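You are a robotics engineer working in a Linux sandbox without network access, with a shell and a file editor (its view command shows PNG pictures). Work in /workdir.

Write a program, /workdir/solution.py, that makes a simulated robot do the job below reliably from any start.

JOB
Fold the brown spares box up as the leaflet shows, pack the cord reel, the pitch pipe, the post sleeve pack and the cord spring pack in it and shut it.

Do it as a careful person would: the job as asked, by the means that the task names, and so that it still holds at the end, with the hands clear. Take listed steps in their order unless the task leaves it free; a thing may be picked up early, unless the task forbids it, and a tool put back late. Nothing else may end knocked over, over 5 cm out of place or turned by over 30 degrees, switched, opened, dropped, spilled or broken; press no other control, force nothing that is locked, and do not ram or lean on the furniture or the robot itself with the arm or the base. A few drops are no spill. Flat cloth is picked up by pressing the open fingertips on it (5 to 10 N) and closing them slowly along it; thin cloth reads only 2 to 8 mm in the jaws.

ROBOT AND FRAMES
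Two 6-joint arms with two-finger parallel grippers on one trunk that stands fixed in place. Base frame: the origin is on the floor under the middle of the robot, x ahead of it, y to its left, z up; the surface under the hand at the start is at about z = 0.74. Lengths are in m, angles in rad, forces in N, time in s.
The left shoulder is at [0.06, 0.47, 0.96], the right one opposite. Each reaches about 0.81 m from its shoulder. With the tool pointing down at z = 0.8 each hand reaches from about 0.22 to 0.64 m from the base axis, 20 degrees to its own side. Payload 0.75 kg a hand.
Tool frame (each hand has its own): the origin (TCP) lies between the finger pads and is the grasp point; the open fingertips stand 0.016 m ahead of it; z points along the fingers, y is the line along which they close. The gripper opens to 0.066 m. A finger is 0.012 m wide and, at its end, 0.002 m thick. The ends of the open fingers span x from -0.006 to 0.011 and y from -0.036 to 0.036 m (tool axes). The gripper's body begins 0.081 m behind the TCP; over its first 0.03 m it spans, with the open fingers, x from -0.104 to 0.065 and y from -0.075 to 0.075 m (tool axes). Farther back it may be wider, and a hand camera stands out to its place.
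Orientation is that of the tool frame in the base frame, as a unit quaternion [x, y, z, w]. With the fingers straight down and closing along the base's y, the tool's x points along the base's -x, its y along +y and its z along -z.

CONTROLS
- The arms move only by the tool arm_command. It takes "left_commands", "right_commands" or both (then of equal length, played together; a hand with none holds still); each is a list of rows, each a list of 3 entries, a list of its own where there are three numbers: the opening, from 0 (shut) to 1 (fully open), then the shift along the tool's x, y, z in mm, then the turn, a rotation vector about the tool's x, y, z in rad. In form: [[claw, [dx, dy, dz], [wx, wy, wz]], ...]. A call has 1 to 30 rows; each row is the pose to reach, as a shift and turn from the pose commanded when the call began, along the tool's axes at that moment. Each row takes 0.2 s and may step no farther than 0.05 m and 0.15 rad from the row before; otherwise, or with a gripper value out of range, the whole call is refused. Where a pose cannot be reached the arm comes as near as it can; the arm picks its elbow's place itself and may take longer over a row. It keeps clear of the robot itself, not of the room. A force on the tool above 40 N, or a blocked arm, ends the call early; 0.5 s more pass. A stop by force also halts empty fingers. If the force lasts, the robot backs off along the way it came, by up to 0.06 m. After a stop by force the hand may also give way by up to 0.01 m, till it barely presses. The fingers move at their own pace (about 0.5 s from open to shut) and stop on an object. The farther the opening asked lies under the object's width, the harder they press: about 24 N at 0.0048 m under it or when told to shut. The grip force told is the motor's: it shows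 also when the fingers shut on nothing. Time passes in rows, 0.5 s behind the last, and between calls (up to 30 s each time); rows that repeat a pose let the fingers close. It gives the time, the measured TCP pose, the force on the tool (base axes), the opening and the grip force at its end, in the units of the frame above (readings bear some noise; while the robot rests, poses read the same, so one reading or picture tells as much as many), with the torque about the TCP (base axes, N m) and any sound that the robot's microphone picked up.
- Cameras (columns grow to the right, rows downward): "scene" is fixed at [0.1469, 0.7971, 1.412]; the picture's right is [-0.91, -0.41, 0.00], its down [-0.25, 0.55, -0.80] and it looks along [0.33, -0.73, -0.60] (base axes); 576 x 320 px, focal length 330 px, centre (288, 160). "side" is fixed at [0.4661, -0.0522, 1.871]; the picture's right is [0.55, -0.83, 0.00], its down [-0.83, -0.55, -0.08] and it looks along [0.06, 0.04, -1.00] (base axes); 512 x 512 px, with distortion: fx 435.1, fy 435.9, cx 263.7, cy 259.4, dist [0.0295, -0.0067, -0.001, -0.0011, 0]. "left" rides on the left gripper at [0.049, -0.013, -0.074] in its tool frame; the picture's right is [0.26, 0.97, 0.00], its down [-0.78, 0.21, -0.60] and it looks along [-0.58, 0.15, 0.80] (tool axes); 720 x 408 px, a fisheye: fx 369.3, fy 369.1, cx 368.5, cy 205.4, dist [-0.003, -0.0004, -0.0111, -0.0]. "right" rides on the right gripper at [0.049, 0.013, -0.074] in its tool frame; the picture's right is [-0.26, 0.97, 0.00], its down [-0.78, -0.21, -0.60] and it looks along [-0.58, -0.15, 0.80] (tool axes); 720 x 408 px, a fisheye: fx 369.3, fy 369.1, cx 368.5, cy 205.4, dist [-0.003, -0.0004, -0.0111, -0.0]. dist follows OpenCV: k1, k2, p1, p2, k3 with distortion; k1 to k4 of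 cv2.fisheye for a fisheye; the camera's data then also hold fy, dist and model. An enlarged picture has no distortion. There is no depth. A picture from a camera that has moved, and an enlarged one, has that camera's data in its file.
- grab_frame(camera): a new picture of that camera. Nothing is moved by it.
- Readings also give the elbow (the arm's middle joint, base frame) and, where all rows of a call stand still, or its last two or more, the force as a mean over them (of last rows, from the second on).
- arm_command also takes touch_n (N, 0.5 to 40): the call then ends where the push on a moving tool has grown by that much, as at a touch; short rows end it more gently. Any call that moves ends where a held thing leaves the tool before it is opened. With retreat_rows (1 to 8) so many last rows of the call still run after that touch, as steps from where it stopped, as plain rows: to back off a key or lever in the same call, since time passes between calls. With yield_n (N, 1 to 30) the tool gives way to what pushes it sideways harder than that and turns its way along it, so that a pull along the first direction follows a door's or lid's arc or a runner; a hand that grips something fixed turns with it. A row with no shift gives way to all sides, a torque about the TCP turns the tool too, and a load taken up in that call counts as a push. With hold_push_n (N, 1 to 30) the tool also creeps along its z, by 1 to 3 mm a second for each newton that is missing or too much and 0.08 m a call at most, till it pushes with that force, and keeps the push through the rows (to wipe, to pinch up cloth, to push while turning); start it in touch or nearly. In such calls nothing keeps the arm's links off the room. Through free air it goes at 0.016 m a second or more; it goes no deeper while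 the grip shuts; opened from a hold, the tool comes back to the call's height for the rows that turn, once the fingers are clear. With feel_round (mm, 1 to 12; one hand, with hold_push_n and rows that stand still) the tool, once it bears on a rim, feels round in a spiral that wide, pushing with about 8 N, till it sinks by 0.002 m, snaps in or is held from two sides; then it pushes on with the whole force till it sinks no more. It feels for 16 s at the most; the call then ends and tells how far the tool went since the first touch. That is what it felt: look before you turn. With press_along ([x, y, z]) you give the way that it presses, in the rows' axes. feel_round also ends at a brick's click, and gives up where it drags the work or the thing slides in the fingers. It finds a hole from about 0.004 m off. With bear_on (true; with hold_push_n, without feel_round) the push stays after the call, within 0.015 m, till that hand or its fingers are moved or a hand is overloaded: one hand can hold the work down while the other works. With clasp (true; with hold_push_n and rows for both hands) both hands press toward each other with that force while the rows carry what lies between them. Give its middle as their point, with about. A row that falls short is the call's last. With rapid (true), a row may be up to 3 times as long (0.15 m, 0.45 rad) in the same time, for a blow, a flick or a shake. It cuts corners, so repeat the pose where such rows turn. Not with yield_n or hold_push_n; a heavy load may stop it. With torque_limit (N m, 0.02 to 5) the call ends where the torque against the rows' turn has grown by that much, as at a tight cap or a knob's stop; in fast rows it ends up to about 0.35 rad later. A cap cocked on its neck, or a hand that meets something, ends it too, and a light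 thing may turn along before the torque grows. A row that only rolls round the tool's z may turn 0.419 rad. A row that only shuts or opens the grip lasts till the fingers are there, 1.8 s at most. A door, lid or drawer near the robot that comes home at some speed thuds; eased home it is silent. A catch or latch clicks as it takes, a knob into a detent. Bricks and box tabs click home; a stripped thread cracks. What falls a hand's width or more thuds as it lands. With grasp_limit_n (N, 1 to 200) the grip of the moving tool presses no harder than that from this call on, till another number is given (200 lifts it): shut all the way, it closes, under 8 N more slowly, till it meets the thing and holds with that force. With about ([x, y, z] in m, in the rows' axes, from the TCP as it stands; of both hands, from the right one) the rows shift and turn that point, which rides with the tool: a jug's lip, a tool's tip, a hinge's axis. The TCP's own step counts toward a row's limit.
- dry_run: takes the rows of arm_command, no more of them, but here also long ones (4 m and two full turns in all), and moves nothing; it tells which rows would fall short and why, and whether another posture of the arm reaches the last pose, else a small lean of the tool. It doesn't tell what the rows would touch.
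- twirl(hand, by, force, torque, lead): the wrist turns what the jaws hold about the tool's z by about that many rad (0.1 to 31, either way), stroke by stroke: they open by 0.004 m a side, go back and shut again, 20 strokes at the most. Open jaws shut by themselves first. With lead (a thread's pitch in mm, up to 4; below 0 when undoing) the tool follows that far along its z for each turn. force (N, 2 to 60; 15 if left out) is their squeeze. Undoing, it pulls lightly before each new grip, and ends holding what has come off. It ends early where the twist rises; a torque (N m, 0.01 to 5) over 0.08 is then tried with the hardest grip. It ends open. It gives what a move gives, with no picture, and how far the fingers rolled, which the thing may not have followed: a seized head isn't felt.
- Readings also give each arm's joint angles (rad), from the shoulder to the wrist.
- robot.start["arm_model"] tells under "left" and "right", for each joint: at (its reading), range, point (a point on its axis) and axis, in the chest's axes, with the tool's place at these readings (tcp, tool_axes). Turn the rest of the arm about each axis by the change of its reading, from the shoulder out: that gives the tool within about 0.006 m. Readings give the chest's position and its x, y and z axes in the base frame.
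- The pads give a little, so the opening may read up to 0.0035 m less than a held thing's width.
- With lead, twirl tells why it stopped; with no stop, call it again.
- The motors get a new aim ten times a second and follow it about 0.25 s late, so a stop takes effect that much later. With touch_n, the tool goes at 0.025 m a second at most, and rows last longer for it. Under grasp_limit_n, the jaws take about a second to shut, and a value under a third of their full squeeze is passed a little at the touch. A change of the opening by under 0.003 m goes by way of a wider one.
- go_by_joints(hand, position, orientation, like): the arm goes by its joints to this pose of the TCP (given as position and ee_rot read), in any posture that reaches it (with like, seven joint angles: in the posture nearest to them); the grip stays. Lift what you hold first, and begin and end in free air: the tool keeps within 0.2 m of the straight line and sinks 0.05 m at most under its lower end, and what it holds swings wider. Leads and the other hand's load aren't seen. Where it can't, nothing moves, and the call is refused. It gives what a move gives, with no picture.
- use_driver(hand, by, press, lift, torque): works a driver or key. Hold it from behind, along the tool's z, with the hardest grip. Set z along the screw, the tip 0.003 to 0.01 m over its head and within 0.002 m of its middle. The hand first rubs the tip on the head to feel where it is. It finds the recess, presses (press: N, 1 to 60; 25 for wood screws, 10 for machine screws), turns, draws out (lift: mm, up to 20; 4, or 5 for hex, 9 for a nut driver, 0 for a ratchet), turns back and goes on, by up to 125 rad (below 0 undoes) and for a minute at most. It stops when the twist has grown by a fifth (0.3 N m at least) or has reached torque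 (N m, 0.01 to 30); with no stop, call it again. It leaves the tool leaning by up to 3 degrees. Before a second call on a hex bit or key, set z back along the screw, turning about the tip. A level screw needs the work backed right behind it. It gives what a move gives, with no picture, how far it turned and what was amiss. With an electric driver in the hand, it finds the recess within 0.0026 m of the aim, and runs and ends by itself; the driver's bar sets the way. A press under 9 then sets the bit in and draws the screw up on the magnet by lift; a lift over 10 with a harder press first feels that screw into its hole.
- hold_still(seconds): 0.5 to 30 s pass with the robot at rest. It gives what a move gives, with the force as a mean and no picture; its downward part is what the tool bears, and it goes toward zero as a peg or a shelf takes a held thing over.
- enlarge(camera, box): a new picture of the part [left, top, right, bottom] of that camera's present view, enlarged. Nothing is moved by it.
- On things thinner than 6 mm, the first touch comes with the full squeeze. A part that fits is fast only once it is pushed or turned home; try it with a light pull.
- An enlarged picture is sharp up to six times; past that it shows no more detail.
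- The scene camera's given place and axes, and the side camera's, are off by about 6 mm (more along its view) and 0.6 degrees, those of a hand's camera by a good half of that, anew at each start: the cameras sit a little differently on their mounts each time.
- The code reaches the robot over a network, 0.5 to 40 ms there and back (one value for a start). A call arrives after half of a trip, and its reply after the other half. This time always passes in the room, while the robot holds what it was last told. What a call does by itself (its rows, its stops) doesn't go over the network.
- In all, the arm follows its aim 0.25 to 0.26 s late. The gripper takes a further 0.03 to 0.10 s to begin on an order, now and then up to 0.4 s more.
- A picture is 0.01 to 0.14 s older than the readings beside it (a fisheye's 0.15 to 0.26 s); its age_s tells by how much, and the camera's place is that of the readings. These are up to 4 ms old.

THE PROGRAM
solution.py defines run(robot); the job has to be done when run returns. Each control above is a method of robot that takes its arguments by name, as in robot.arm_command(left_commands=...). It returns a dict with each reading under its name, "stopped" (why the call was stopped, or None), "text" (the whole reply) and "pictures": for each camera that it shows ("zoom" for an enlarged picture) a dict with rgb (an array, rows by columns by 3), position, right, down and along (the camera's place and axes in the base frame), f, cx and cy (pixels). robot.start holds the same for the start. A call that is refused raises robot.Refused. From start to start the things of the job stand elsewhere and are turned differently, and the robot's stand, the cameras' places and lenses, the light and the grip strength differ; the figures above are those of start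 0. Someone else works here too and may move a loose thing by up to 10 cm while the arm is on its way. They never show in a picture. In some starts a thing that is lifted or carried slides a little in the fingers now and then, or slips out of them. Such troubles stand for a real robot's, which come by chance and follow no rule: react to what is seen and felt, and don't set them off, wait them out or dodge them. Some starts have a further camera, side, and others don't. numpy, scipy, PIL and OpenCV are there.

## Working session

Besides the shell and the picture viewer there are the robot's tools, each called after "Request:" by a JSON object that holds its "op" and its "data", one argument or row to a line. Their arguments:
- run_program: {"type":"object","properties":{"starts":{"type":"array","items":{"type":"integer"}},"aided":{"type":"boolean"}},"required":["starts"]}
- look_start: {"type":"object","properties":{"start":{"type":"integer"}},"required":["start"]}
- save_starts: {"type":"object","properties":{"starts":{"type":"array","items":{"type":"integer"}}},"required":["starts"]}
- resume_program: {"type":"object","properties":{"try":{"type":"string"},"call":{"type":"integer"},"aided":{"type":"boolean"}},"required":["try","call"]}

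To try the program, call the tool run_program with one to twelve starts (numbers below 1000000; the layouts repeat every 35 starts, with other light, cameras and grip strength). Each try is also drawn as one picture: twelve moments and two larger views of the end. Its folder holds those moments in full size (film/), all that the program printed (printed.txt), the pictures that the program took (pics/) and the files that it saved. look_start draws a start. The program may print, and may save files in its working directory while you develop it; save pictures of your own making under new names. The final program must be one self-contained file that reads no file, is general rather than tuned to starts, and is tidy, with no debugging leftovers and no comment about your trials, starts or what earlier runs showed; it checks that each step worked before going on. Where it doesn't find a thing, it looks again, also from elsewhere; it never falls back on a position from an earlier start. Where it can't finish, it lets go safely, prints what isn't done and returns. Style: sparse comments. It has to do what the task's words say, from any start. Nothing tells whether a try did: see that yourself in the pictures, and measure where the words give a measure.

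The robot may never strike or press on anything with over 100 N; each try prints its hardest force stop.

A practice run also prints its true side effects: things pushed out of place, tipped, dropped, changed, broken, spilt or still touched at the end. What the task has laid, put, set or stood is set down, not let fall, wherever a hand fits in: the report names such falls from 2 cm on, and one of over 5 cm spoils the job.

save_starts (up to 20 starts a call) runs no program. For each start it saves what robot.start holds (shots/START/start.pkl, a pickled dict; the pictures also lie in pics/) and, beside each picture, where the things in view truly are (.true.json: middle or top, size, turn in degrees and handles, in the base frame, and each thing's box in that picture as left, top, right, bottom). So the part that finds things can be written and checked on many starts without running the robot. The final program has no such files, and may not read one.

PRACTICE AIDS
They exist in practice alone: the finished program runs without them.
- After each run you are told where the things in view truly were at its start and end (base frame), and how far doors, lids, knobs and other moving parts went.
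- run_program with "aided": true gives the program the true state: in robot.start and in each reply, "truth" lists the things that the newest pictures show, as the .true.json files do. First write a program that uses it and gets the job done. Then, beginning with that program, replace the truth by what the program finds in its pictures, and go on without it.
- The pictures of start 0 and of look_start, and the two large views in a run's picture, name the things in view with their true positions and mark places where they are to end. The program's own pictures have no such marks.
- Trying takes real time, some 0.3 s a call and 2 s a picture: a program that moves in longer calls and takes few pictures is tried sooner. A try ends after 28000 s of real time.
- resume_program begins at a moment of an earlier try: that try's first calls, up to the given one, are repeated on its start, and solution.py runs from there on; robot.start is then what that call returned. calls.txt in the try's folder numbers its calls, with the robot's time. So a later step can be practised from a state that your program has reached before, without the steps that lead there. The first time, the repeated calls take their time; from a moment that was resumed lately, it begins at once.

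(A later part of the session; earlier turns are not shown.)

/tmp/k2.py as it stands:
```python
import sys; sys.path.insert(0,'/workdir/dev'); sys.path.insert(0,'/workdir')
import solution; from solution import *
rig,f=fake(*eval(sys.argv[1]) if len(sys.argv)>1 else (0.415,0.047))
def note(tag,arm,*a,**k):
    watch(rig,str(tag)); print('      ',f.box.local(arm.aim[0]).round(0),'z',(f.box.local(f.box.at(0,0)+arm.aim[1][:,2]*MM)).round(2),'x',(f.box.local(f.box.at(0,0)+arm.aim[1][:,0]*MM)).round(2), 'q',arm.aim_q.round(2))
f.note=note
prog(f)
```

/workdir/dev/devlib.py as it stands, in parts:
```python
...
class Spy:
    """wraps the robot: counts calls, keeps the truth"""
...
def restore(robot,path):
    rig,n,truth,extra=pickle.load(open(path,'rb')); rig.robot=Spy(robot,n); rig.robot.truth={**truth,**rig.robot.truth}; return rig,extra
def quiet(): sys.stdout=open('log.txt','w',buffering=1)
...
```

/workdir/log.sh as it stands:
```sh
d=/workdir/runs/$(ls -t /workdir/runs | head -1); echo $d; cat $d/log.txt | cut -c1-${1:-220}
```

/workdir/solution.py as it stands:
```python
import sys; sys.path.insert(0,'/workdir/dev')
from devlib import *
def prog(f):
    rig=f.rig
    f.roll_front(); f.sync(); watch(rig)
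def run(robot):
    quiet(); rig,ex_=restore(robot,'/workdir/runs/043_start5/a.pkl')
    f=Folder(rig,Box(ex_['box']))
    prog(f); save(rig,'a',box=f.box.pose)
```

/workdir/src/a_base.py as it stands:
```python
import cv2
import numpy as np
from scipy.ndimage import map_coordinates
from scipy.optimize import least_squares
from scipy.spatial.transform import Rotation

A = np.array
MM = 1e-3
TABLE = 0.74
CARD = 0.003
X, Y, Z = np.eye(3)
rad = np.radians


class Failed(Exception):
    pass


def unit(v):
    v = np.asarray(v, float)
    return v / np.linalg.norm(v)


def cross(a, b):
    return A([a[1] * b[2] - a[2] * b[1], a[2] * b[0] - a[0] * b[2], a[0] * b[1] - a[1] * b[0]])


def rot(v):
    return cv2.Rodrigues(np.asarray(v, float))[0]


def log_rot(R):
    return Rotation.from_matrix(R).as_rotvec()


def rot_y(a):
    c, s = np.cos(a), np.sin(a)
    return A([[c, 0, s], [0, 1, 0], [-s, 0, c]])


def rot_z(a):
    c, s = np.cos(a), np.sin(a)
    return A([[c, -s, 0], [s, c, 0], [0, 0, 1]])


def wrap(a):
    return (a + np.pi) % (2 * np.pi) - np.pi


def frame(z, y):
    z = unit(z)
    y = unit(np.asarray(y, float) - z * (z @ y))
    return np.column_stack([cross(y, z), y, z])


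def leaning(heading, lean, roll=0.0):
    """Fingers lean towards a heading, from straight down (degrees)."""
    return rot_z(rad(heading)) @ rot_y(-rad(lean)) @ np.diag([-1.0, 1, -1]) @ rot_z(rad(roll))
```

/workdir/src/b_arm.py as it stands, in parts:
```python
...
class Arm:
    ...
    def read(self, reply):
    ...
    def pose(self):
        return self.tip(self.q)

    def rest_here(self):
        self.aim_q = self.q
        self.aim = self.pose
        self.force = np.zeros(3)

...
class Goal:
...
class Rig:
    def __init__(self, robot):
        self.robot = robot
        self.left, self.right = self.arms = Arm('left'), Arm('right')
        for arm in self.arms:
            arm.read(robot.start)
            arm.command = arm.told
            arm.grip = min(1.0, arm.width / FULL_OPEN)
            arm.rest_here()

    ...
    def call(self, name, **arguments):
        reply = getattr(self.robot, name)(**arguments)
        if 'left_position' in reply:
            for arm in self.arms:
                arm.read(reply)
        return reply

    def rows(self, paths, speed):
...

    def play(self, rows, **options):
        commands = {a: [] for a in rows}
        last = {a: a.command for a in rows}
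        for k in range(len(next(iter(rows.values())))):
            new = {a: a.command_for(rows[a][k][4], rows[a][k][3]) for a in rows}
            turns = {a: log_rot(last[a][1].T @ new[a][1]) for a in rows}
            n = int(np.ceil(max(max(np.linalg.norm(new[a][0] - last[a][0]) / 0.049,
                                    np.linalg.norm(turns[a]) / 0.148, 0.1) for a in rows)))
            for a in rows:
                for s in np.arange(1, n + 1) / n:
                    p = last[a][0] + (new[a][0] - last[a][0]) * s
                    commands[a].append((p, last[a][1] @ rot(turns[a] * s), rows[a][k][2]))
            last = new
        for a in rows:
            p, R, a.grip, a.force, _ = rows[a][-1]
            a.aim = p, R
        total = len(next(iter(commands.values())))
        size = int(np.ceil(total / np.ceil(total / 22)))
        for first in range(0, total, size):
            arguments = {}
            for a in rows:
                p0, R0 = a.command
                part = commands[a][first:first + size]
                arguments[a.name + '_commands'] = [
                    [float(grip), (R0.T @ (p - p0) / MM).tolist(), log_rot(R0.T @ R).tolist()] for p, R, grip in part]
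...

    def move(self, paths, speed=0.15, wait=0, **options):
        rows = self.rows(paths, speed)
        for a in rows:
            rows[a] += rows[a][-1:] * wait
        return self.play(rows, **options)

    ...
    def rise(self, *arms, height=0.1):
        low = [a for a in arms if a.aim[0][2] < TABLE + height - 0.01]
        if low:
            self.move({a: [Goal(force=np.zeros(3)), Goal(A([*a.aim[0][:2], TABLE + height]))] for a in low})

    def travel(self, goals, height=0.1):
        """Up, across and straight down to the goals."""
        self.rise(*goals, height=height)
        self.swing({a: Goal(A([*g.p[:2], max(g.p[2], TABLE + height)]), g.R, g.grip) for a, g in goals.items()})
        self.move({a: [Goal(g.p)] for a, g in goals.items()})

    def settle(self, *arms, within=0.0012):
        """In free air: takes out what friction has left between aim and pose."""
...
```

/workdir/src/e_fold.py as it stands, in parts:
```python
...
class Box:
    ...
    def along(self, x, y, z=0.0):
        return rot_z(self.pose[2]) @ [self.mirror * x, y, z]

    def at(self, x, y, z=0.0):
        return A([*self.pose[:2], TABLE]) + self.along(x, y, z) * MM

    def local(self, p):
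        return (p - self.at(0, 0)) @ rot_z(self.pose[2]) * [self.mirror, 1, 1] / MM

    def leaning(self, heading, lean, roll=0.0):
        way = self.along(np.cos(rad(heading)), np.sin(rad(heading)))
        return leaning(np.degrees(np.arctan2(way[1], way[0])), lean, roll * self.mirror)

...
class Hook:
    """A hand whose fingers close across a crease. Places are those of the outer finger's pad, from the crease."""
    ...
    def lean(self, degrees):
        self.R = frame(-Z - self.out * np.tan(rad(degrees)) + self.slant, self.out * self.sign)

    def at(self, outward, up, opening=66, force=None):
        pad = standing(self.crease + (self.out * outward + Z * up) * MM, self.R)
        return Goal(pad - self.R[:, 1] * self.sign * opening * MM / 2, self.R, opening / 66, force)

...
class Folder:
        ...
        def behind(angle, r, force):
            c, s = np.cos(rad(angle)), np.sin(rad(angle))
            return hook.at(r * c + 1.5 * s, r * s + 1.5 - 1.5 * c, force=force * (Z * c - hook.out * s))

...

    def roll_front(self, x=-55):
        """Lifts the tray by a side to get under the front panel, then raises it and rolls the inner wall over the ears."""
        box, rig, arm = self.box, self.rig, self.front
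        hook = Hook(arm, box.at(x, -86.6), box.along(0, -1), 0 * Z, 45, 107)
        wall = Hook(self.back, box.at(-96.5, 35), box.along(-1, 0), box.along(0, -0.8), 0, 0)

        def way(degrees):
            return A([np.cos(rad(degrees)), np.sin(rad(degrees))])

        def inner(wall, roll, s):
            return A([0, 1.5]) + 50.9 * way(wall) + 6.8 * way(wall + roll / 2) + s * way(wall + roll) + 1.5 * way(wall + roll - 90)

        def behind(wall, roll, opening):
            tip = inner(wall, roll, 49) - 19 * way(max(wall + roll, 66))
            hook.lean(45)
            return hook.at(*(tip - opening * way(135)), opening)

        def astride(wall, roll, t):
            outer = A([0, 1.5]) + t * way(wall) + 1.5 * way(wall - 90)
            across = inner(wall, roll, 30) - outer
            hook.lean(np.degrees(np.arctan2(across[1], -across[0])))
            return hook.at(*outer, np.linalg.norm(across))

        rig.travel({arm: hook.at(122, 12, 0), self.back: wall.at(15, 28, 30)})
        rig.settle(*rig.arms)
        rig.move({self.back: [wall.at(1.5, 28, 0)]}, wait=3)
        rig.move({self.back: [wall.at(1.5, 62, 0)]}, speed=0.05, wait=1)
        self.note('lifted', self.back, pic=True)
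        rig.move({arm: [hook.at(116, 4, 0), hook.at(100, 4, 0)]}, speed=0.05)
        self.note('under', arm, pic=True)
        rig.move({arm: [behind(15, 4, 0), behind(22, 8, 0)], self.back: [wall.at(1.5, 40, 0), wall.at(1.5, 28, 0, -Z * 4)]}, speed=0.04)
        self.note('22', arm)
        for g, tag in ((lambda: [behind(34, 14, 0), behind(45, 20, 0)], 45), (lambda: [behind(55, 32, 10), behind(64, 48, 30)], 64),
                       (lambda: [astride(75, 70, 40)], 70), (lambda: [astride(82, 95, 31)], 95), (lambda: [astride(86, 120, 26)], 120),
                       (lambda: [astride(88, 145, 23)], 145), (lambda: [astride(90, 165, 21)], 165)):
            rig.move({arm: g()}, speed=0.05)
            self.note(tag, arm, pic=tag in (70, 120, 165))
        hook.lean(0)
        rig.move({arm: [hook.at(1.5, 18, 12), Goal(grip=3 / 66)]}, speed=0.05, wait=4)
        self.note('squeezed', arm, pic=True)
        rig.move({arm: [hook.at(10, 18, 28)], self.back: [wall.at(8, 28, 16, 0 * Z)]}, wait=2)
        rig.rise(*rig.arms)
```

View /workdir/v/m.png

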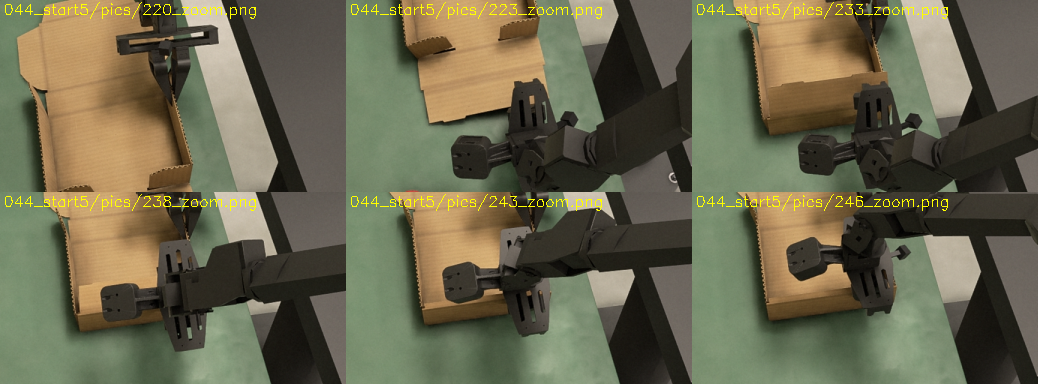

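```bash
cd /workdir
grep -n "stopped in row" -r runs/044_start5/calls.txt | head -3; sed -n '200,204p' runs/044_start5/calls.txt | cut -c1-400
python3 - <<'E'
import re
p='/workdir/src/b_arm.py'; s=open(p).read()
old=s[s.index("        total = len(next(iter(commands.values())))"):s.index("    def move(self, paths")]
new='''        total, first = len(next(iter(commands.values()))), 0
        while first < total:
            size = int(np.ceil((total - first) / np.ceil((total - first) / 22)))
            arguments = {}
            for a, path in commands.items():
                p0, R0 = a.command
                part = path[first:first + size]
                arguments[a.name + '_commands'] = [
                    [float(grip), (R0.T @ (p - p0) / MM).tolist(), log_rot(R0.T @ R).tolist()] for p, R, grip in part]
                a.command = part[-1][:2]
            reply = self.call('arm_command', **arguments, **options)
            stopped = reply['stopped']
            if stopped and 'left the tool' in stopped and not carrying:
                for a in self.arms:
                    commands.setdefault(a, [(*a.command, a.grip)] * total)
                    a.command = a.told
                first += max(1, int(re.search(r'row (\\d+)', reply['text']).group(1)) - 1)
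                continue
            short = [a for a in rows if f'{a.name} hand out of reach' in reply['text']]
            for a in self.arms if stopped else short:
                a.command = a.told
                a.way[:] = 0
                a.rest_here()
            if stopped or short:
                return stopped or 'out of reach'
            first += size
        return None

'''
s=s.replace(old,new).replace("def play(self, rows, **options):","def play(self, rows, carrying=False, **options):")
s=s.replace("""                arm.read(reply)
        return reply""","""                arm.read(reply)
        self.clicks += 'click' in reply['text']
        return reply""").replace("        self.robot = robot\n","        self.robot, self.clicks = robot, 0\n")
open(p,'w').write(s)
p='/workdir/src/a_base.py'; s=open(p).read(); s=s.replace("import cv2\n","import re\n\nimport cv2\n",1); open(p,'w').write(s)
p='/workdir/dev/devlib.py'; s=open(p).read(); s=s.replace("rig.robot=Spy(robot,n);","rig.robot=Spy(robot,n); rig.__dict__.setdefault('clicks',0);"); open(p,'w').write(s)
p='/workdir/src/e_fold.py'; s=open(p).read()
s=s.replace("self.R = frame(-Z - self.out * np.tan(rad(degrees)) + self.slant, self.out * self.sign)","self.R = rot(cross(self.out, Z) * -rad(degrees)) @ frame(self.slant - Z, self.out * self.sign)")
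old=s[s.index("        def astride(wall, roll, t):"):]
new='''        def astride(wall, roll, t):
            outer = A([0, 1.5]) + t * way(wall) + 1.5 * way(wall - 90)
            across = inner(wall, roll, 30) - outer
            hook.slant = box.along(0.55 * (roll - 70) / 95, 0)
            hook.lean(np.degrees(np.arctan2(across[1], -across[0])))
            return hook.at(*outer, np.linalg.norm(across))

        rig.travel({arm: hook.at(122, 12, 0), self.back: wall.at(15, 28, 30)})
        rig.settle(*rig.arms)
        rig.move({self.back: [wall.at(1.5, 28, 0)]}, wait=3)
        rig.move({self.back: [wall.at(1.5, 62, 0)]}, speed=0.05, wait=1)
        rig.move({arm: [hook.at(116, 7, 0), hook.at(100, 7, 0)]}, speed=0.05)
        self.note('under', arm)
        rig.move({arm: [behind(15, 4, 0), behind(22, 8, 0)], self.back: [wall.at(1.5, 40, 0), wall.at(1.5, 28, 0, -Z * 4)]}, speed=0.04)
        rig.move({arm: [behind(34, 14, 0), behind(45, 20, 0), behind(55, 32, 10), behind(64, 48, 30), astride(75, 70, 40)]}, speed=0.05)
        self.note(70, arm)
        for wall_angle, roll, t in (82, 95, 31), (86, 120, 26), (88, 145, 23), (90, 165, 21):
            rig.move({arm: [astride(wall_angle, roll, t)]}, speed=0.05)
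            self.note(roll, arm)
        hook.lean(0)
        rig.move({arm: [hook.at(1.5, 20, 12), Goal(grip=3 / 66)]}, speed=0.05, wait=2)
        self.note('squeezed', arm, pic=True)
        rig.move({self.back: [wall.at(12, 28, 24, 0 * Z)]}, wait=2)
        top = box.at(55, -80, 54)
        rig.travel({self.back: Goal(top + Z * 0.02, box.leaning(-90, 25), 0)})
        rig.settle(self.back)
        for force in 8, 14, 20:
            rig.move({self.back: [Goal(top, force=-Z * force)]}, speed=0.04, wait=3)
            self.note(f'press {force}', self.back, pic=force == 20)
        rig.rise(self.back)
        rig.move({arm: [hook.at(8, 20, 24)]}, wait=3)
        self.note('open', arm)
        rig.move({arm: [hook.at(8, 20, 60)]}, wait=3)
        rig.rise(arm)
'''
s=s.replace(old,new); open(p,'w').write(s)
E
python3 /tmp/k2.py
```

```text
200 241.6 s grab_frame
201 242.8 s arm_command
202 242.8 s grab_frame
203 244.0 s arm_command
204 244.0 s enlarge
  watch under {'hands': 9000, 'plat': 62, '-foot': -437, 'body z': 24, 'elbow': 174, 'q4': 41}
       [ -55. -187.    8.] z [ 0.    0.71 -0.71] x [-1.  0.  0.] q [-0.27  0.56  2.23 -1.47  0.75  1.06]
  watch 70 {'hands': 9000, 'plat': 62, '-foot': -436, 'body z': 26, 'elbow': 176, 'q4': 41}
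       [-55. -86.  59.] z [ 0.    0.82 -0.57] x [-1.  0.  0.] q [-0.48  0.53  2.13 -1.68  0.82  0.98]
  watch 95 {'hands': 98, 'plat': 62, '-foot': -415, 'body z': 47, 'elbow': 214, 'q4': 44}
       [-55. -76.  48.] z [ 0.14  0.64 -0.75] x [-0.99  0.09 -0.11] q [-0.65  0.45  2.14 -1.64  0.44  0.81]Traceback (most recent call last):
  File "/tmp/k2.py", line 7, in <module>
    prog(f)
    ~~~~^^^
  File "/workdir/solution.py", line 5, in prog
    f.roll_front(); f.sync(); watch(rig)
    ~~~~~~~~~~~~^^
  File "<string>", line 694, in roll_front
  File "<string>", line 275, in move
  File "<string>", line 225, in rows
devlib.Failed: the left hand does not reach [0.36  0.121 0.781]
```

```bash
cd /workdir; python3 - <<'E'
p='/workdir/src/e_fold.py'; s=open(p).read()
s=s.replace("            hook.slant = box.along(0.55 * (roll - 70) / 95, 0)\n","")
s=s.replace("        hook.lean(0)\n        rig.move({arm: [hook.at(1.5, 20, 12)","        hook.slant = box.along(0.4, 0)\n        hook.lean(0)\n        rig.move({arm: [hook.at(1.5, 20, 12)")
s=s.replace("top = box.at(55, -80, 54)","top = box.at(65, -80, 54)")
open(p,'w').write(s)
E
python3 /tmp/k2.py
```

```text
  watch under {'hands': 9000, 'plat': 62, '-foot': -437, 'body z': 24, 'elbow': 174, 'q4': 41}
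       [ -55. -187.    8.] z [ 0.    0.71 -0.71] x [-1.  0.  0.] q [-0.27  0.56  2.23 -1.47  0.75  1.06]
  watch 70 {'hands': 9000, 'plat': 62, '-foot': -436, 'body z': 26, 'elbow': 176, 'q4': 41}
       [-55. -86.  59.] z [ 0.    0.82 -0.57] x [-1.  0.  0.] q [-0.48  0.53  2.13 -1.68  0.82  0.98]
  watch 95 {'hands': 99, 'plat': 62, '-foot': -420, 'body z': 47, 'elbow': 204, 'q4': 59}
       [-55. -76.  47.] z [ 0.    0.65 -0.76] x [-1.  0.  0.] q [-0.6   0.49  2.04 -1.32  0.59  0.54]
  watch 120 {'hands': 93, 'plat': 62, '-foot': -415, 'body z': 47, 'elbow': 192, 'q4': 53}
       [-55. -73.  37.] z [ 0.    0.46 -0.89] x [-1.  0.  0.] q [-0.69  0.5   1.92 -0.77  0.53 -0.06]
  watch 145 {'hands': 71, 'plat': 62, '-foot': -412, 'body z': 47, 'elbow': 181, 'q4': 55}
       [-55. -76.  29.] z [ 0.    0.26 -0.96] x [-1.  0.  0.] q [-0.76  0.54  1.81 -0.33  0.63 -0.52]
  watch 165 {'hands': 60, 'plat': 62, '-foot': -411, 'body z': 47, 'elbow': 172, 'q4': 69}
       [-55. -79.  24.] z [ 0.    0.12 -0.99] x [-1.  0.  0.] q [-0.81  0.58  1.72 -0.13  0.75 -0.72]
  watch squeezed {'hands': 49, 'plat': 62, '-foot': -401, 'body z': 47, 'elbow': 175, 'q4': 60}
       [-55. -82.  22.] z [ 0.37 -0.   -0.93] x [-0.93  0.   -0.37] q [-0.99  0.54  1.87  0.58  0.6  -1.46]Traceback (most recent call last):
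  File "/tmp/k2.py", line 7, in <module>
    prog(f)
    ~~~~^^^
  File "/workdir/solution.py", line 5, in prog
    f.roll_front(); f.sync(); watch(rig)
    ~~~~~~~~~~~~^^
  File "<string>", line 701, in roll_front
  File "<string>", line 308, in travel
  File "<string>", line 288, in swing
devlib.Failed: the right hand does not reach [0.48  0.127 0.84 ]
```

```bash
cd /workdir; python3 - <<'E'
p='/workdir/src/e_fold.py'; s=open(p).read()
s=s.replace("        hook.slant = box.along(0.4, 0)\n","")
s=s.replace("top = box.at(65, -80, 54)","top = box.at(-60, -80, 54)").replace("box.leaning(-90, 25), 0)})","box.leaning(-75, 32), 0)})")
s=s.replace("def roll_front(self, x=-55)","def roll_front(self, x=55)").replace("wall = Hook(self.back, box.at(-96.5, 35), box.along(-1, 0), box.along(0, -0.8), 0, 0)","wall = Hook(self.back, box.at(96.5, 35), box.along(1, 0), box.along(0, -0.8), 0, 0)")
open(p,'w').write(s)
E
python3 /tmp/k2.py
```

```text
  watch under {'hands': 9000, 'plat': 152, '-foot': -547, 'body z': 24, 'elbow': 86, 'q4': 86}
       [  55. -187.    8.] z [ 0.    0.71 -0.71] x [-1.  0.  0.] q [-0.2   0.73  1.78 -1.16  0.86  0.7 ]
  watch 70 {'hands': 9000, 'plat': 210, '-foot': -546, 'body z': 26, 'elbow': 86, 'q4': 84}
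       [ 55. -86.  59.] z [ 0.    0.82 -0.57] x [-1.  0.  0.] q [-0.37  0.72  1.69 -1.37  0.9   0.66]
  watch 95 {'hands': 99, 'plat': 210, '-foot': -546, 'body z': 58, 'elbow': 161, 'q4': 76}
       [ 55. -76.  47.] z [ 0.    0.65 -0.76] x [-1.  0.  0.] q [-0.46  0.7   1.61 -1.    0.76  0.27]
  watch 120 {'hands': 72, 'plat': 210, '-foot': -546, 'body z': 62, 'elbow': 149, 'q4': 75}
       [ 55. -73.  37.] z [ 0.    0.46 -0.89] x [-1.  0.  0.] q [-0.55  0.72  1.49 -0.6   0.77 -0.14]
  watch 145 {'hands': 55, 'plat': 210, '-foot': -546, 'body z': 62, 'elbow': 137, 'q4': 79}
       [ 55. -76.  29.] z [ 0.    0.26 -0.96] x [-1.  0.  0.] q [-0.61  0.76  1.37 -0.28  0.88 -0.45]
  watch 165 {'hands': 43, 'plat': 210, '-foot': -546, 'body z': 62, 'elbow': 127, 'q4': 93}
       [ 55. -79.  24.] z [ 0.    0.12 -0.99] x [-1.  0.  0.] q [-0.65  0.81  1.27 -0.12  0.99 -0.59]
  watch squeezed {'hands': 39, 'plat': 210, '-foot': -546, 'body z': 62, 'elbow': 117, 'q4': 105}
       [ 55. -82.  20.] z [-0.  0. -1.] x [-1.  0.  0.] q [-0.69  0.86  1.17  0.    1.11 -0.69]
  watch press 8 {'hands': 3, 'plat': 90, '-foot': -544, 'body z': 62, 'elbow': 86, 'q4': 66}
       [-60. -80.  54.] z [ 0.14 -0.51 -0.85] x [-0.22  0.82 -0.53] q [ 1.07  0.94  1.01  0.2   0.66 -0.36]
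  watch press 14 {'hands': 18, 'plat': 90, '-foot': -521, 'body z': 96, 'elbow': 101, 'q4': 66}
       [-60. -80.  54.] z [ 0.14 -0.51 -0.85] x [-0.22  0.82 -0.53] q [ 1.07  0.94  1.01  0.2   0.66 -0.36]
  watch press 20 {'hands': 18, 'plat': 90, '-foot': -521, 'body z': 96, 'elbow': 101, 'q4': 66}
       [-60. -80.  54.] z [ 0.14 -0.51 -0.85] x [-0.22  0.82 -0.53] q [ 1.07  0.94  1.01  0.2   0.66 -0.36]
  watch open {'hands': 17, 'plat': 90, '-foot': -521, 'body z': 96, 'elbow': 98, 'q4': 66}
       [ 55. -83.  20.] z [-0.  0. -1.] x [-1.  0.  0.] q [-0.69  0.86  1.17  0.    1.11 -0.69]
  watch  {'hands': 3, 'plat': 115, '-foot': -521, 'body z': 108, 'elbow': 102, 'q4': 115}
```

```bash
cd /workdir; python3 - <<'E'
p='/workdir/src/e_fold.py'; s=open(p).read()
s=s.replace("""        rig.travel({self.back: Goal(top + Z * 0.02, box.leaning(-75, 32), 0)})
""","""        rig.travel({self.back: Goal(box.at(-65, 30, 90), box.leaning(-75, 38), 0)})
        rig.go(self.back, top + Z * 0.012)
""").replace("top = box.at(-60, -80, 54)","top = box.at(-65, -80, 54)").replace("""        rig.rise(self.back)
        rig.move({arm: [hook.at(8, 20, 24)]}""","""        rig.move({self.back: [Goal(top + Z * 0.012, force=0 * Z), Goal(box.at(-65, 30, 100))]})
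        rig.move({arm: [hook.at(8, 20, 24)]}""")
open(p,'w').write(s)
E
python3 /tmp/k2.py | grep watch
```

```text
  watch under {'hands': 9000, 'plat': 152, '-foot': -547, 'body z': 24, 'elbow': 86, 'q4': 86}
  watch 70 {'hands': 9000, 'plat': 210, '-foot': -546, 'body z': 26, 'elbow': 86, 'q4': 84}
  watch 95 {'hands': 99, 'plat': 210, '-foot': -546, 'body z': 58, 'elbow': 161, 'q4': 76}
  watch 120 {'hands': 72, 'plat': 210, '-foot': -546, 'body z': 62, 'elbow': 149, 'q4': 75}
  watch 145 {'hands': 55, 'plat': 210, '-foot': -546, 'body z': 62, 'elbow': 137, 'q4': 79}
  watch 165 {'hands': 43, 'plat': 210, '-foot': -546, 'body z': 62, 'elbow': 127, 'q4': 93}
  watch squeezed {'hands': 39, 'plat': 210, '-foot': -546, 'body z': 62, 'elbow': 117, 'q4': 105}
  watch press 8 {'hands': 20, 'plat': 81, '-foot': -544, 'body z': 62, 'elbow': 86, 'q4': 35}
  watch press 14 {'hands': 28, 'plat': 81, '-foot': -521, 'body z': 85, 'elbow': 117, 'q4': 46}
  watch press 20 {'hands': 28, 'plat': 81, '-foot': -521, 'body z': 85, 'elbow': 117, 'q4': 46}
  watch open {'hands': 29, 'plat': 83, '-foot': -521, 'body z': 91, 'elbow': 116, 'q4': 37}
  watch  {'hands': 65, 'plat': 104, '-foot': -521, 'body z': 108, 'elbow': 102, 'q4': 115}
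```

Request:
{"op": "resume_program", "data": {
  "try": "043_start5",
  "call": 173,
  "aided": true
}}

```text
start 5: the program ran to its end; ended at 265 s after 45 calls; force stops 0; side effects: none; picture: runs/045_start5/film.png
truly, at the start (base frame, m): brown spares box middle [0.419, 0.119, 0.741], turned -172.0 degrees; cord reel middle [0.348, 0.378, 0.751], turned 176.0 degrees; brown spares box inside top [0.419, 0.117, 0.743], turned -172.0 degrees; pitch pipe middle [0.539, 0.362, 0.749], turned -23.0 degrees; post sleeve pack middle [0.317, -0.304, 0.75], turned -81.0 degrees; cord spring pack middle [0.388, -0.306, 0.749], turned -107.0 degrees; brown spares box right lid wing middle [0.34, -0.117, 0.741], turned to 0.0 degrees (shut 90.0, open 0.0); brown spares box right back ear middle [0.314, -0.009, 0.741], turned to 0.0 degrees (shut 90.0, open 0.0); brown spares box lid middle [0.45, -0.098, 0.741], turned to 0.0 degrees (shut 90.0, open 0.0); brown spares box back wall middle [0.435, 0.008, 0.741], turned to -0.0 degrees (shut 90.0, open 0.0); brown spares box front wall middle [0.403, 0.23, 0.741], turned to -0.0 degrees (shut 90.0, open 0.0); brown spares box wall top middle [0.398, 0.259, 0.741], turned to -0.0 degrees (shut 90.0, open 0.0); brown spares box right front ear middle [0.282, 0.213, 0.741], turned to -0.0 degrees (shut 90.0, open 0.0); brown spares box inner wall middle [0.394, 0.287, 0.741], turned to -0.0 degrees (shut 90.0, open 0.0); brown spares box lid flap middle [0.465, -0.199, 0.741], turned to 0.0 degrees (shut 90.0, open 0.0); brown spares box right side middle [0.298, 0.102, 0.741], turned to 0.0 degrees (shut 90.0, open 0.0)
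truly, at the end (base frame, m): brown spares box middle [0.42, 0.029, 0.741], turned 180.0 degrees; cord reel middle [0.348, 0.378, 0.751], turned 176.0 degrees; brown spares box inside top [0.42, 0.027, 0.743], turned 180.0 degrees; pitch pipe middle [0.539, 0.362, 0.749], turned -23.0 degrees; post sleeve pack middle [0.302, -0.305, 0.75], turned -68.0 degrees; cord spring pack middle [0.39, -0.346, 0.749], turned -90.0 degrees; brown spares box inner wall middle [0.42, 0.126, 0.803], turned to 35.4 degrees (shut 90.0, open 0.0); brown spares box left front ear middle [0.489, 0.112, 0.769], turned to 89.0 degrees (shut 90.0, open 0.0); brown spares box wall top middle [0.421, 0.147, 0.784], turned to 56.5 degrees (shut 90.0, open 0.0); brown spares box right side middle [0.324, 0.029, 0.767], turned to 90.0 degrees (shut 90.0, open 0.0); brown spares box front wall middle [0.421, 0.132, 0.761], turned to 50.4 degrees (shut 90.0, open 0.0); brown spares box left side middle [0.518, 0.029, 0.767], turned to 86.3 degrees (shut 90.0, open 0.0); brown spares box right back ear middle [0.307, -0.078, 0.767], turned to -34.7 degrees (shut 90.0, open 0.0); brown spares box right front ear middle [0.353, 0.113, 0.767], turned to 88.9 degrees (shut 90.0, open 0.0); brown spares box back wall middle [0.42, -0.084, 0.742], turned to 0.0 degrees (shut 90.0, open 0.0); brown spares box left back ear middle [0.525, -0.082, 0.766], turned to -13.7 degrees (shut 90.0, open 0.0)
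truly, parts that move: brown spares box right lid wing turns from 90 (shut) to 0 (open) degrees: 0 at the start, 0 to 0 on the way, 0 at the end; brown spares box right back ear turns from 90 (shut) to 0 (open) degrees: 0 at the start, -34.8 to 0 on the way, -34.7 at the end; brown spares box lid turns from 90 (shut) to 0 (open) degrees: 0 at the start, 0 to 0 on the way, 0 at the end; brown spares box back wall turns from 90 (shut) to 0 (open) degrees: -0 at the start, -0.2 to 0.1 on the way, 0 at the end; brown spares box front wall turns from 90 (shut) to 0 (open) degrees: -0 at the start, -0 to 90.6 on the way, 50.4 at the end; brown spares box wall top turns from 90 (shut) to 0 (open) degrees: -0 at the start, -0 to 97.1 on the way, 56.5 at the end; brown spares box right front ear turns from 90 (shut) to 0 (open) degrees: -0 at the start, -0 to 92.2 on the way, 88.9 at the end; brown spares box inner wall turns from 90 (shut) to 0 (open) degrees: -0 at the start, -0 to 63.1 on the way, 35.4 at the end
```

```bash
cd /workdir; ./log.sh
```

```text
/workdir/runs/045_start5
  under: p [  57.7 -188.2    6.7] err [ 2.7 -1.6 -1.7] F [-6. -6.  3.] w 0.0 [182]  | RS=88.6 LS=82.3 RFE=88.9 LFE=92.2 LBE=-13.8 | box [0.421, 0.043, 0.755] -178.0 7
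  70: p [ 58.2 -87.9  60.1] err [ 3.2 -1.8  0.8] F [-8. -6.  6.] w 43.5 [185]  | RS=88.6 LS=89.5 RFE=90.1 LFE=92.2 LBE=-13.8 FW=90.5 WT=10.6 IW=6.8 | box [0.423, 0.041, 0.741] -178.0 0
  95: p [ 59.3 -77.2  52.7] err [ 4.3 -1.3  5.3] F [-5. -7.  3.] w 43.1 [187]  | RS=88.6 LS=89.5 RFE=92.2 LFE=92.5 LBE=-13.7 FW=90.6 WT=47.9 IW=11.5 | box [0.423, 0.041, 0.741] -178.0 0
  120: p [ 59.9 -72.5  42.6] err [4.9 0.9 5.8] F [-8. -7.  7.] w 37.2 [189]  | RS=89.0 LS=89.5 RFE=92.0 LFE=92.5 LBE=-13.7 FW=90.6 WT=87.6 IW=11.0 | box [0.423, 0.041, 0.741] -178.0 0
   >> 190 stopped in row 3 (left hand): the held thing left the tool; the commanded pose is now the measured one
   >> 191 stopped in row 1 (left hand): the held thing left the tool; the commanded pose is now the measured one
  145: p [ 59.6 -70.7  36.5] err [4.6 5.1 8. ] F [3. 2. 3.] w 28.7 [192]  | RS=90.0 LS=90.1 RFE=89.6 LFE=90.5 LBE=-13.7 FW=89.0 WT=96.9 IW=27.5 | box [0.423, 0.042, 0.741] -178.0 0
   >> 193 stopped in row 2 (left hand): the held thing left the tool; the commanded pose is now the measured one
  165: p [ 59.5 -75.5  33. ] err [4.5 3.9 9.1] F [-1. -1.  5.] w 29.5 [195]  | RS=90.0 LS=90.2 RFE=89.5 LFE=89.5 LBE=-13.7 FW=88.1 WT=92.7 IW=49.6 | box [0.424, 0.043, 0.742] -178.0 0
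  squeezed: p [ 59.9 -76.4  32.6] err [ 4.9  5.7 12.6] F [-5. -5.  9.] w 15.8 [198]  | RS=90.0 LS=90.4 RFE=89.5 LFE=89.6 LBE=-13.7 FW=88.8 WT=97.1 IW=62.3 | box [0.424, 0.043, 0.742] -179.0 0
  press 8: p [-65.8 -77.2  51.2] err [-0.8  2.8 -2.8] F [-1. -0. 18.] w 0.0 [207]  | RS=90.0 LS=90.4 RFE=89.5 LFE=89.6 RBE=-34.7 LBE=-13.7 FW=88.8 WT=96.7 IW=62.9 | box [0.424, 0.043, 0.742] -179.0 0
  press 14: p [-65.8 -77.1  51.3] err [-0.8  2.9 -2.7] F [-3.  4. 21.] w 0.0 [209]  | RS=90.0 LS=90.4 RFE=89.5 LFE=89.6 RBE=-34.7 LBE=-13.7 FW=88.8 WT=96.7 IW=62.9 | box [0.424, 0.043, 0.742] -179.0 0
  press 20: p [-65.7 -76.   50.4] err [-0.7  4.  -3.6] F [ 2. -3. 29.] w 0.0 [212]  | RS=90.0 LS=90.4 RFE=89.5 LFE=89.6 RBE=-34.7 LBE=-13.7 FW=88.8 WT=96.7 IW=62.9 | box [0.424, 0.043, 0.741] -179.0 0
  open: p [ 57.2 -79.1  26. ] err [2.2 3.5 6. ] F [-2. -2.  3.] w 27.6 [215]  | RS=90.0 LS=89.8 RFE=89.5 LFE=89.5 RBE=-34.7 LBE=-13.7 FW=88.5 WT=94.6 IW=54.9 | box [0.422, 0.05, 0.741] -179.0 0
[218] sync | RS=90.0 LS=86.3 RFE=88.9 LFE=89.0 RBE=-34.7 LBE=-13.7 FW=50.4 WT=56.5 IW=35.4 | box [0.42, 0.029, 0.741] 180.0 0
  watch  {'hands': 18, 'plat': 81, '-foot': -548, 'body z': 24, 'elbow': 80, 'q4': 37}
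saved a at call 218
```

```bash
cd /workdir
python3 - <<'E'
p='/workdir/src/e_fold.py'; s=open(p).read()
old=s[s.index("        def inner(wall, roll, s):"):]
new='''        def inner(wall, top, roll, s):
            return A([0, 1.5]) + 50.9 * way(wall) + 6.8 * way(wall + top) + s * way(wall + roll) + 1.5 * way(wall + roll - 90)

        def behind(wall, top, roll, opening):
            tip = inner(wall, top, roll, 49) - 12 * way(max(wall + roll, 66))
            return hook.at(*(tip - opening * way(135)), opening)

        def astride(top, roll):
            outer = A([1.5, 19])
            across = inner(90, top, roll, 37) - outer
            hook.lean(np.degrees(np.arctan2(across[1], -across[0])))
            return hook.at(*outer, np.linalg.norm(across), -Z * 3)

        rig.travel({arm: hook.at(122, 12, 0), self.back: wall.at(15, 28, 30)})
        rig.settle(*rig.arms)
        rig.move({self.back: [wall.at(1.5, 28, 0)]}, wait=3)
        rig.move({self.back: [wall.at(1.5, 62, 0)]}, speed=0.05, wait=1)
        rig.move({arm: [hook.at(116, 7, 0), hook.at(100, 7, 0)]}, speed=0.05)
        self.note('under', arm)
        rig.move({arm: [behind(13, 4, 6, 0), behind(20, 6, 10, 0)], self.back: [wall.at(1.5, 40, 0), wall.at(1.5, 28, 0, -Z * 4)]}, speed=0.04)
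        rig.move({arm: [behind(34, 9, 16, 0), behind(50, 10, 17, 0), behind(70, 10, 17, 20), behind(90, 10, 17, 40)]}, speed=0.05)
        self.note(17, arm)
        rig.move({arm: [behind(90, 35, 45, 52), behind(90, 62, 72, 60)]}, speed=0.05)
        self.note(72, arm)
        for top, roll in (85, 96), (92, 120), (92, 140), (85, 152), (70, 168):
            rig.move({arm: [astride(top, roll)]}, speed=0.05)
            self.note(roll, arm)
        hook.lean(3)
        rig.move({arm: [hook.at(1.5, 19, 10, 0 * Z), Goal(grip=0)]}, speed=0.05, wait=4, grasp_limit_n=10)
        self.note('squeezed', arm, pic=True)
        rig.move({self.back: [wall.at(12, 28, 24, 0 * Z)]}, wait=2)
        top = box.at(-65, -80, 54)
        rig.travel({self.back: Goal(box.at(-65, 30, 90), box.leaning(-75, 38), 0)})
        rig.go(self.back, top + Z * 0.012)
        rig.settle(self.back)
        for force in 5, 10, 16:
            rig.move({self.back: [Goal(top, force=-Z * force)]}, speed=0.04, wait=3)
            self.note(f'press {force}', self.back, pic=force == 16)
            if rig.clicks:
                break
        rig.move({self.back: [Goal(top + Z * 0.012, force=0 * Z), Goal(box.at(-65, 30, 100))]})
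        self.note('off', arm)
        rig.move({arm: [hook.at(8, 20, 24)]}, wait=3, grasp_limit_n=200)
        self.note('open', arm)
        rig.move({arm: [hook.at(8, 20, 60)]}, wait=3)
        rig.rise(arm)
'''
s=s.replace(old,new); open(p,'w').write(s)
E
python3 /tmp/k2.py
```

```text
  watch under {'hands': 9000, 'plat': 152, '-foot': -547, 'body z': 24, 'elbow': 86, 'q4': 86}
       [  55. -187.    8.] z [ 0.    0.71 -0.71] x [-1.  0.  0.] q [-0.2   0.73  1.78 -1.16  0.86  0.7 ]
  watch 17 {'hands': 9000, 'plat': 210, '-foot': -546, 'body z': 28, 'elbow': 86, 'q4': 83}
       [ 55. -90.  82.] z [ 0.    0.71 -0.71] x [-1.  0.  0.] q [-0.41  0.62  1.66 -1.07  0.83  0.34]
  watch 72 {'hands': 88, 'plat': 210, '-foot': -546, 'body z': 62, 'elbow': 161, 'q4': 78}
       [ 55. -67.  49.] z [ 0.    0.71 -0.71] x [-1.  0.  0.] q [-0.46  0.72  1.61 -1.13  0.78  0.38]
  watch 96 {'hands': 80, 'plat': 210, '-foot': -546, 'body z': 62, 'elbow': 154, 'q4': 74}
       [ 55. -65.  36.] z [ 0.    0.57 -0.82] x [-1.  0.  0.] q [-0.52  0.73  1.54 -0.84  0.74  0.08]
  watch 120 {'hands': 59, 'plat': 210, '-foot': -546, 'body z': 62, 'elbow': 141, 'q4': 75}
       [ 55. -68.  28.] z [ 0.    0.36 -0.93] x [-1.  0.  0.] q [-0.59  0.76  1.41 -0.43  0.81 -0.32]
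  watch 140 {'hands': 41, 'plat': 210, '-foot': -546, 'body z': 62, 'elbow': 128, 'q4': 85}
       [ 55. -71.  22.] z [ 0.    0.17 -0.99] x [-1.  0.  0.] q [-0.65  0.81  1.28 -0.17  0.95 -0.56]
  watch 152 {'hands': 37, 'plat': 210, '-foot': -546, 'body z': 62, 'elbow': 121, 'q4': 100}
       [ 55. -75.  20.] z [ 0.    0.07 -1.  ] x [-1.  0.  0.] q [-0.68  0.84  1.21 -0.07  1.04 -0.64]
  watch 168 {'hands': 37, 'plat': 210, '-foot': -546, 'body z': 62, 'elbow': 115, 'q4': 108}
       [ 55. -80.  19.] z [-0.   -0.01 -1.  ] x [-1.  0.  0.] q [-0.7   0.88  1.15  0.01  1.12 -0.7 ]
  watch squeezed {'hands': 42, 'plat': 210, '-foot': -546, 'body z': 62, 'elbow': 122, 'q4': 105}
       [ 55. -83.  19.] z [ 0.    0.05 -1.  ] x [-1.  0.  0.] q [-0.67  0.84  1.22 -0.05  1.05 -0.65]
  watch press 5 {'hands': 27, 'plat': 81, '-foot': -544, 'body z': 62, 'elbow': 86, 'q4': 35}
       [-65. -80.  54.] z [ 0.16 -0.59 -0.79] x [-0.2   0.76 -0.62] q [ 1.07  0.88  1.17  0.33  0.46 -0.48]
  watch press 10 {'hands': 35, 'plat': 81, '-foot': -522, 'body z': 85, 'elbow': 117, 'q4': 46}
       [-65. -80.  54.] z [ 0.16 -0.59 -0.79] x [-0.2   0.76 -0.62] q [ 1.07  0.88  1.17  0.33  0.46 -0.48]
  watch press 16 {'hands': 35, 'plat': 81, '-foot': -522, 'body z': 85, 'elbow': 117, 'q4': 46}
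       [-65. -80.  54.] z [ 0.16 -0.59 -0.79] x [-0.2   0.76 -0.62] q [ 1.07  0.88  1.17  0.33  0.46 -0.48]
  watch off {'hands': 37, 'plat': 86, '-foot': -522, 'body z': 97, 'elbow': 116, 'q4': 37}
       [ 55. -83.  19.] z [ 0.    0.05 -1.  ] x [-1.  0.  0.] q [-0.67  0.84  1.22 -0.05  1.05 -0.65]
  watch open {'hands': 100, 'plat': 104, '-foot': -521, 'body z': 107, 'elbow': 122, 'q4': 105}
       [ 55. -83.  21.] z [ 0.    0.05 -1.  ] x [-1.  0.  0.] q [-0.67  0.84  1.22 -0.05  1.05 -0.65]
  watch  {'hands': 70, 'plat': 104, '-foot': -521, 'body z': 108, 'elbow': 108, 'q4': 109}
```

```bash
cd /workdir; python3 - <<'E'
p='/workdir/src/e_fold.py'; s=open(p).read()
s=s.replace("top = box.at(-65, -80, 54)","top = box.at(-65, box.local(arm.pose[0])[1] + 2, 54)")
open(p,'w').write(s)
E
python3 /tmp/k2.py | grep -c watch
```

```text
15
```

Request:
{"op": "resume_program", "data": {
  "try": "043_start5",
  "call": 173,
  "aided": true
}}

```text
start 5: the program ran to its end; ended at 267 s after 50 calls; force stops 0; side effects: none; picture: runs/046_start5/film.png
truly, at the start (base frame, m): brown spares box middle [0.419, 0.119, 0.741], turned -172.0 degrees; cord reel middle [0.348, 0.378, 0.751], turned 176.0 degrees; brown spares box inside top [0.419, 0.117, 0.743], turned -172.0 degrees; pitch pipe middle [0.539, 0.362, 0.749], turned -23.0 degrees; post sleeve pack middle [0.317, -0.304, 0.75], turned -81.0 degrees; cord spring pack middle [0.388, -0.306, 0.749], turned -107.0 degrees; brown spares box right lid wing middle [0.34, -0.117, 0.741], turned to 0.0 degrees (shut 90.0, open 0.0); brown spares box right back ear middle [0.314, -0.009, 0.741], turned to 0.0 degrees (shut 90.0, open 0.0); brown spares box lid middle [0.45, -0.098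, 0.741], turned to 0.0 degrees (shut 90.0, open 0.0); brown spares box back wall middle [0.435, 0.008, 0.741], turned to -0.0 degrees (shut 90.0, open 0.0); brown spares box front wall middle [0.403, 0.23, 0.741], turned to -0.0 degrees (shut 90.0, open 0.0); brown spares box wall top middle [0.398, 0.259, 0.741], turned to -0.0 degrees (shut 90.0, open 0.0); brown spares box right front ear middle [0.282, 0.213, 0.741], turned to -0.0 degrees (shut 90.0, open 0.0); brown spares box inner wall middle [0.394, 0.287, 0.741], turned to -0.0 degrees (shut 90.0, open 0.0); brown spares box lid flap middle [0.465, -0.199, 0.741], turned to 0.0 degrees (shut 90.0, open 0.0); brown spares box right side middle [0.298, 0.102, 0.741], turned to 0.0 degrees (shut 90.0, open 0.0)
truly, at the end (base frame, m): brown spares box middle [0.423, 0.033, 0.741], turned 180.0 degrees; cord reel middle [0.348, 0.378, 0.751], turned 176.0 degrees; brown spares box inside top [0.423, 0.031, 0.743], turned 180.0 degrees; pitch pipe middle [0.539, 0.362, 0.749], turned -23.0 degrees; post sleeve pack middle [0.302, -0.305, 0.75], turned -68.0 degrees; cord spring pack middle [0.39, -0.341, 0.749], turned -90.0 degrees; brown spares box inner wall middle [0.424, 0.129, 0.803], turned to 35.8 degrees (shut 90.0, open 0.0); brown spares box left front ear middle [0.493, 0.116, 0.769], turned to 89.0 degrees (shut 90.0, open 0.0); brown spares box wall top middle [0.424, 0.15, 0.785], turned to 56.5 degrees (shut 90.0, open 0.0); brown spares box right side middle [0.327, 0.034, 0.767], turned to 90.0 degrees (shut 90.0, open 0.0); brown spares box front wall middle [0.424, 0.135, 0.762], turned to 51.6 degrees (shut 90.0, open 0.0); brown spares box left side middle [0.521, 0.032, 0.767], turned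 to 86.3 degrees (shut 90.0, open 0.0); brown spares box right back ear middle [0.31, -0.073, 0.767], turned to -34.7 degrees (shut 90.0, open 0.0); brown spares box right front ear middle [0.357, 0.117, 0.767], turned to 88.9 degrees (shut 90.0, open 0.0); brown spares box back wall middle [0.422, -0.079, 0.742], turned to 0.0 degrees (shut 90.0, open 0.0); brown spares box left back ear middle [0.527, -0.079, 0.766], turned to -13.7 degrees (shut 90.0, open 0.0)
truly, parts that move: brown spares box right lid wing turns from 90 (shut) to 0 (open) degrees: 0 at the start, 0 to 0 on the way, 0 at the end; brown spares box right back ear turns from 90 (shut) to 0 (open) degrees: 0 at the start, -34.8 to 0 on the way, -34.7 at the end; brown spares box lid turns from 90 (shut) to 0 (open) degrees: 0 at the start, 0 to 0 on the way, 0 at the end; brown spares box back wall turns from 90 (shut) to 0 (open) degrees: -0 at the start, -0.1 to 0.3 on the way, 0 at the end; brown spares box front wall turns from 90 (shut) to 0 (open) degrees: -0 at the start, -0 to 90.5 on the way, 51.6 at the end; brown spares box wall top turns from 90 (shut) to 0 (open) degrees: -0 at the start, -0 to 98 on the way, 56.5 at the end; brown spares box right front ear turns from 90 (shut) to 0 (open) degrees: -0 at the start, -0 to 92.5 on the way, 88.9 at the end; brown spares box inner wall turns from 90 (shut) to 0 (open) degrees: -0 at the start, -0 to 63.3 on the way, 35.8 at the end
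```

```bash
cd /workdir; ./log.sh
```

```text
/workdir/runs/046_start5
  under: p [  56.1 -188.6    6.1] err [ 1.1 -2.  -2.4] F [-6. -5.  4.] w 0.0 [182]  | RS=88.6 LS=83.1 RFE=89.0 LFE=92.2 LBE=-13.8 FW=0.6 | box [0.423, 0.044, 0.756] -179.0 7
  17: p [ 56.7 -92.4  81.8] err [ 1.7 -2.3 -0.4] F [-5. -6.  3.] w 39.8 [185]  | RS=88.6 LS=90.2 RFE=89.6 LFE=92.2 LBE=-13.7 FW=89.6 WT=7.3 IW=6.4 | box [0.424, 0.045, 0.741] -179.0 0
  72: p [ 56.9 -64.7  53.9] err [1.9 2.4 5.3] F [-5. -4.  7.] w 60.6 [187]  | RS=88.6 LS=90.2 RFE=91.1 LFE=92.3 LBE=-13.7 FW=90.5 WT=50.1 IW=13.7 | box [0.424, 0.045, 0.741] -179.0 0
  96: p [ 57.1 -66.2  34.2] err [ 2.1 -0.7 -1.7] F [-4. -4.  6.] w 56.1 [189]  | RS=88.9 LS=90.1 RFE=89.5 LFE=92.3 LBE=-13.7 FW=88.8 WT=86.1 IW=11.9 | box [0.424, 0.045, 0.741] -179.0 0
   >> 190 stopped in row 3 (left hand): the held thing left the tool; the commanded pose is now the measured one
  120: p [ 56.4 -67.4  30.1] err [1.4 0.2 2.4] F [-7. -4.  5.] w 44.8 [192]  | RS=90.3 LS=91.0 RFE=91.9 LFE=93.5 LBE=-13.7 FW=90.3 WT=97.7 IW=16.8 | box [0.424, 0.045, 0.741] -178.0 0
   >> 193 stopped in row 3 (left hand): the held thing left the tool; the commanded pose is now the measured one
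  140: p [ 56.2 -71.2  25.2] err [1.2 0.3 3. ] F [-6. -3.  5.] w 34.6 [195]  | RS=90.4 LS=91.0 RFE=90.5 LFE=92.2 LBE=-13.7 FW=90.4 WT=98.0 IW=37.7 | box [0.423, 0.046, 0.741] -178.0 0
   >> 196 stopped in row 2 (left hand): the held thing left the tool; the commanded pose is now the measured one
  152: p [ 56.6 -76.3  22.5] err [ 1.6 -1.7  2.3] F [-7. -5.  5.] w 22.4 [198]  | RS=90.4 LS=90.9 RFE=89.7 LFE=91.2 LBE=-13.7 FW=90.2 WT=97.0 IW=57.4 | box [0.424, 0.046, 0.741] -179.0 0
  168: p [ 56.1 -76.5  22.2] err [1.1 3.1 3.3] F [-7. -4.  5.] w 20.9 [200]  | RS=90.4 LS=90.9 RFE=89.6 LFE=90.5 LBE=-13.7 FW=90.0 WT=97.7 IW=60.0 | box [0.424, 0.046, 0.741] -179.0 0
  squeezed: p [ 55.4 -79.1  22.2] err [0.4 4.  2.8] F [10. 11. -1.] w 20.2 [203]  | RS=90.4 LS=90.8 RFE=89.6 LFE=89.6 LBE=-13.7 FW=88.8 WT=96.7 IW=62.8 | box [0.423, 0.048, 0.741] -179.0 0
  press 5: p [-66.7 -75.8  41.5] err [ -1.7   3.9 -12.5] F [0. 1. 3.] w 0.0 [211]  | RS=90.4 LS=90.8 RFE=89.6 LFE=89.6 RBE=-34.7 LBE=-13.7 FW=88.8 WT=96.6 IW=63.0 | box [0.425, 0.054, 0.742] -179.0 0
  press 10: p [-66.5 -71.2  32.4] err [ -1.5   8.5 -21.6] F [ 5. -5.  6.] w 0.0 [213]  | RS=90.0 LS=90.8 RFE=89.5 LFE=89.6 RBE=-34.7 LBE=-13.7 FW=88.8 WT=96.5 IW=63.0 | box [0.425, 0.054, 0.742] -179.0 0
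  press 16: p [-66.1 -70.   31.7] err [ -1.1   9.7 -22.3] F [ 3. -3. 12.] w 0.0 [216]  | RS=89.9 LS=90.8 RFE=89.5 LFE=89.6 RBE=-34.7 LBE=-13.7 FW=88.8 WT=96.4 IW=63.2 | box [0.424, 0.053, 0.742] -179.0 0
  off: p [ 56.4 -83.9  22.9] err [ 1.4 -0.8  3.5] F [ 1.  1. -2.] w 20.0 [218]  | RS=90.0 LS=90.8 RFE=89.5 LFE=89.6 RBE=-34.7 LBE=-13.7 FW=88.8 WT=96.4 IW=63.3 | box [0.424, 0.053, 0.742] -179.0 0
  open: p [ 57.6 -84.   24.8] err [ 2.6 -1.4  4.1] F [-4. -4. -2.] w 24.2 [220]  | RS=90.0 LS=90.4 RFE=89.5 LFE=89.5 RBE=-34.7 LBE=-13.7 FW=88.6 WT=94.8 IW=58.5 | box [0.425, 0.056, 0.743] -179.0 0
[223] sync | RS=90.0 LS=86.3 RFE=88.9 LFE=89.0 RBE=-34.7 LBE=-13.7 FW=51.6 WT=56.5 IW=35.8 | box [0.423, 0.033, 0.741] 180.0 0
  watch  {'hands': 25, 'plat': 81, '-foot': -548, 'body z': 24, 'elbow': 80, 'q4': 37}
saved a at call 223
```

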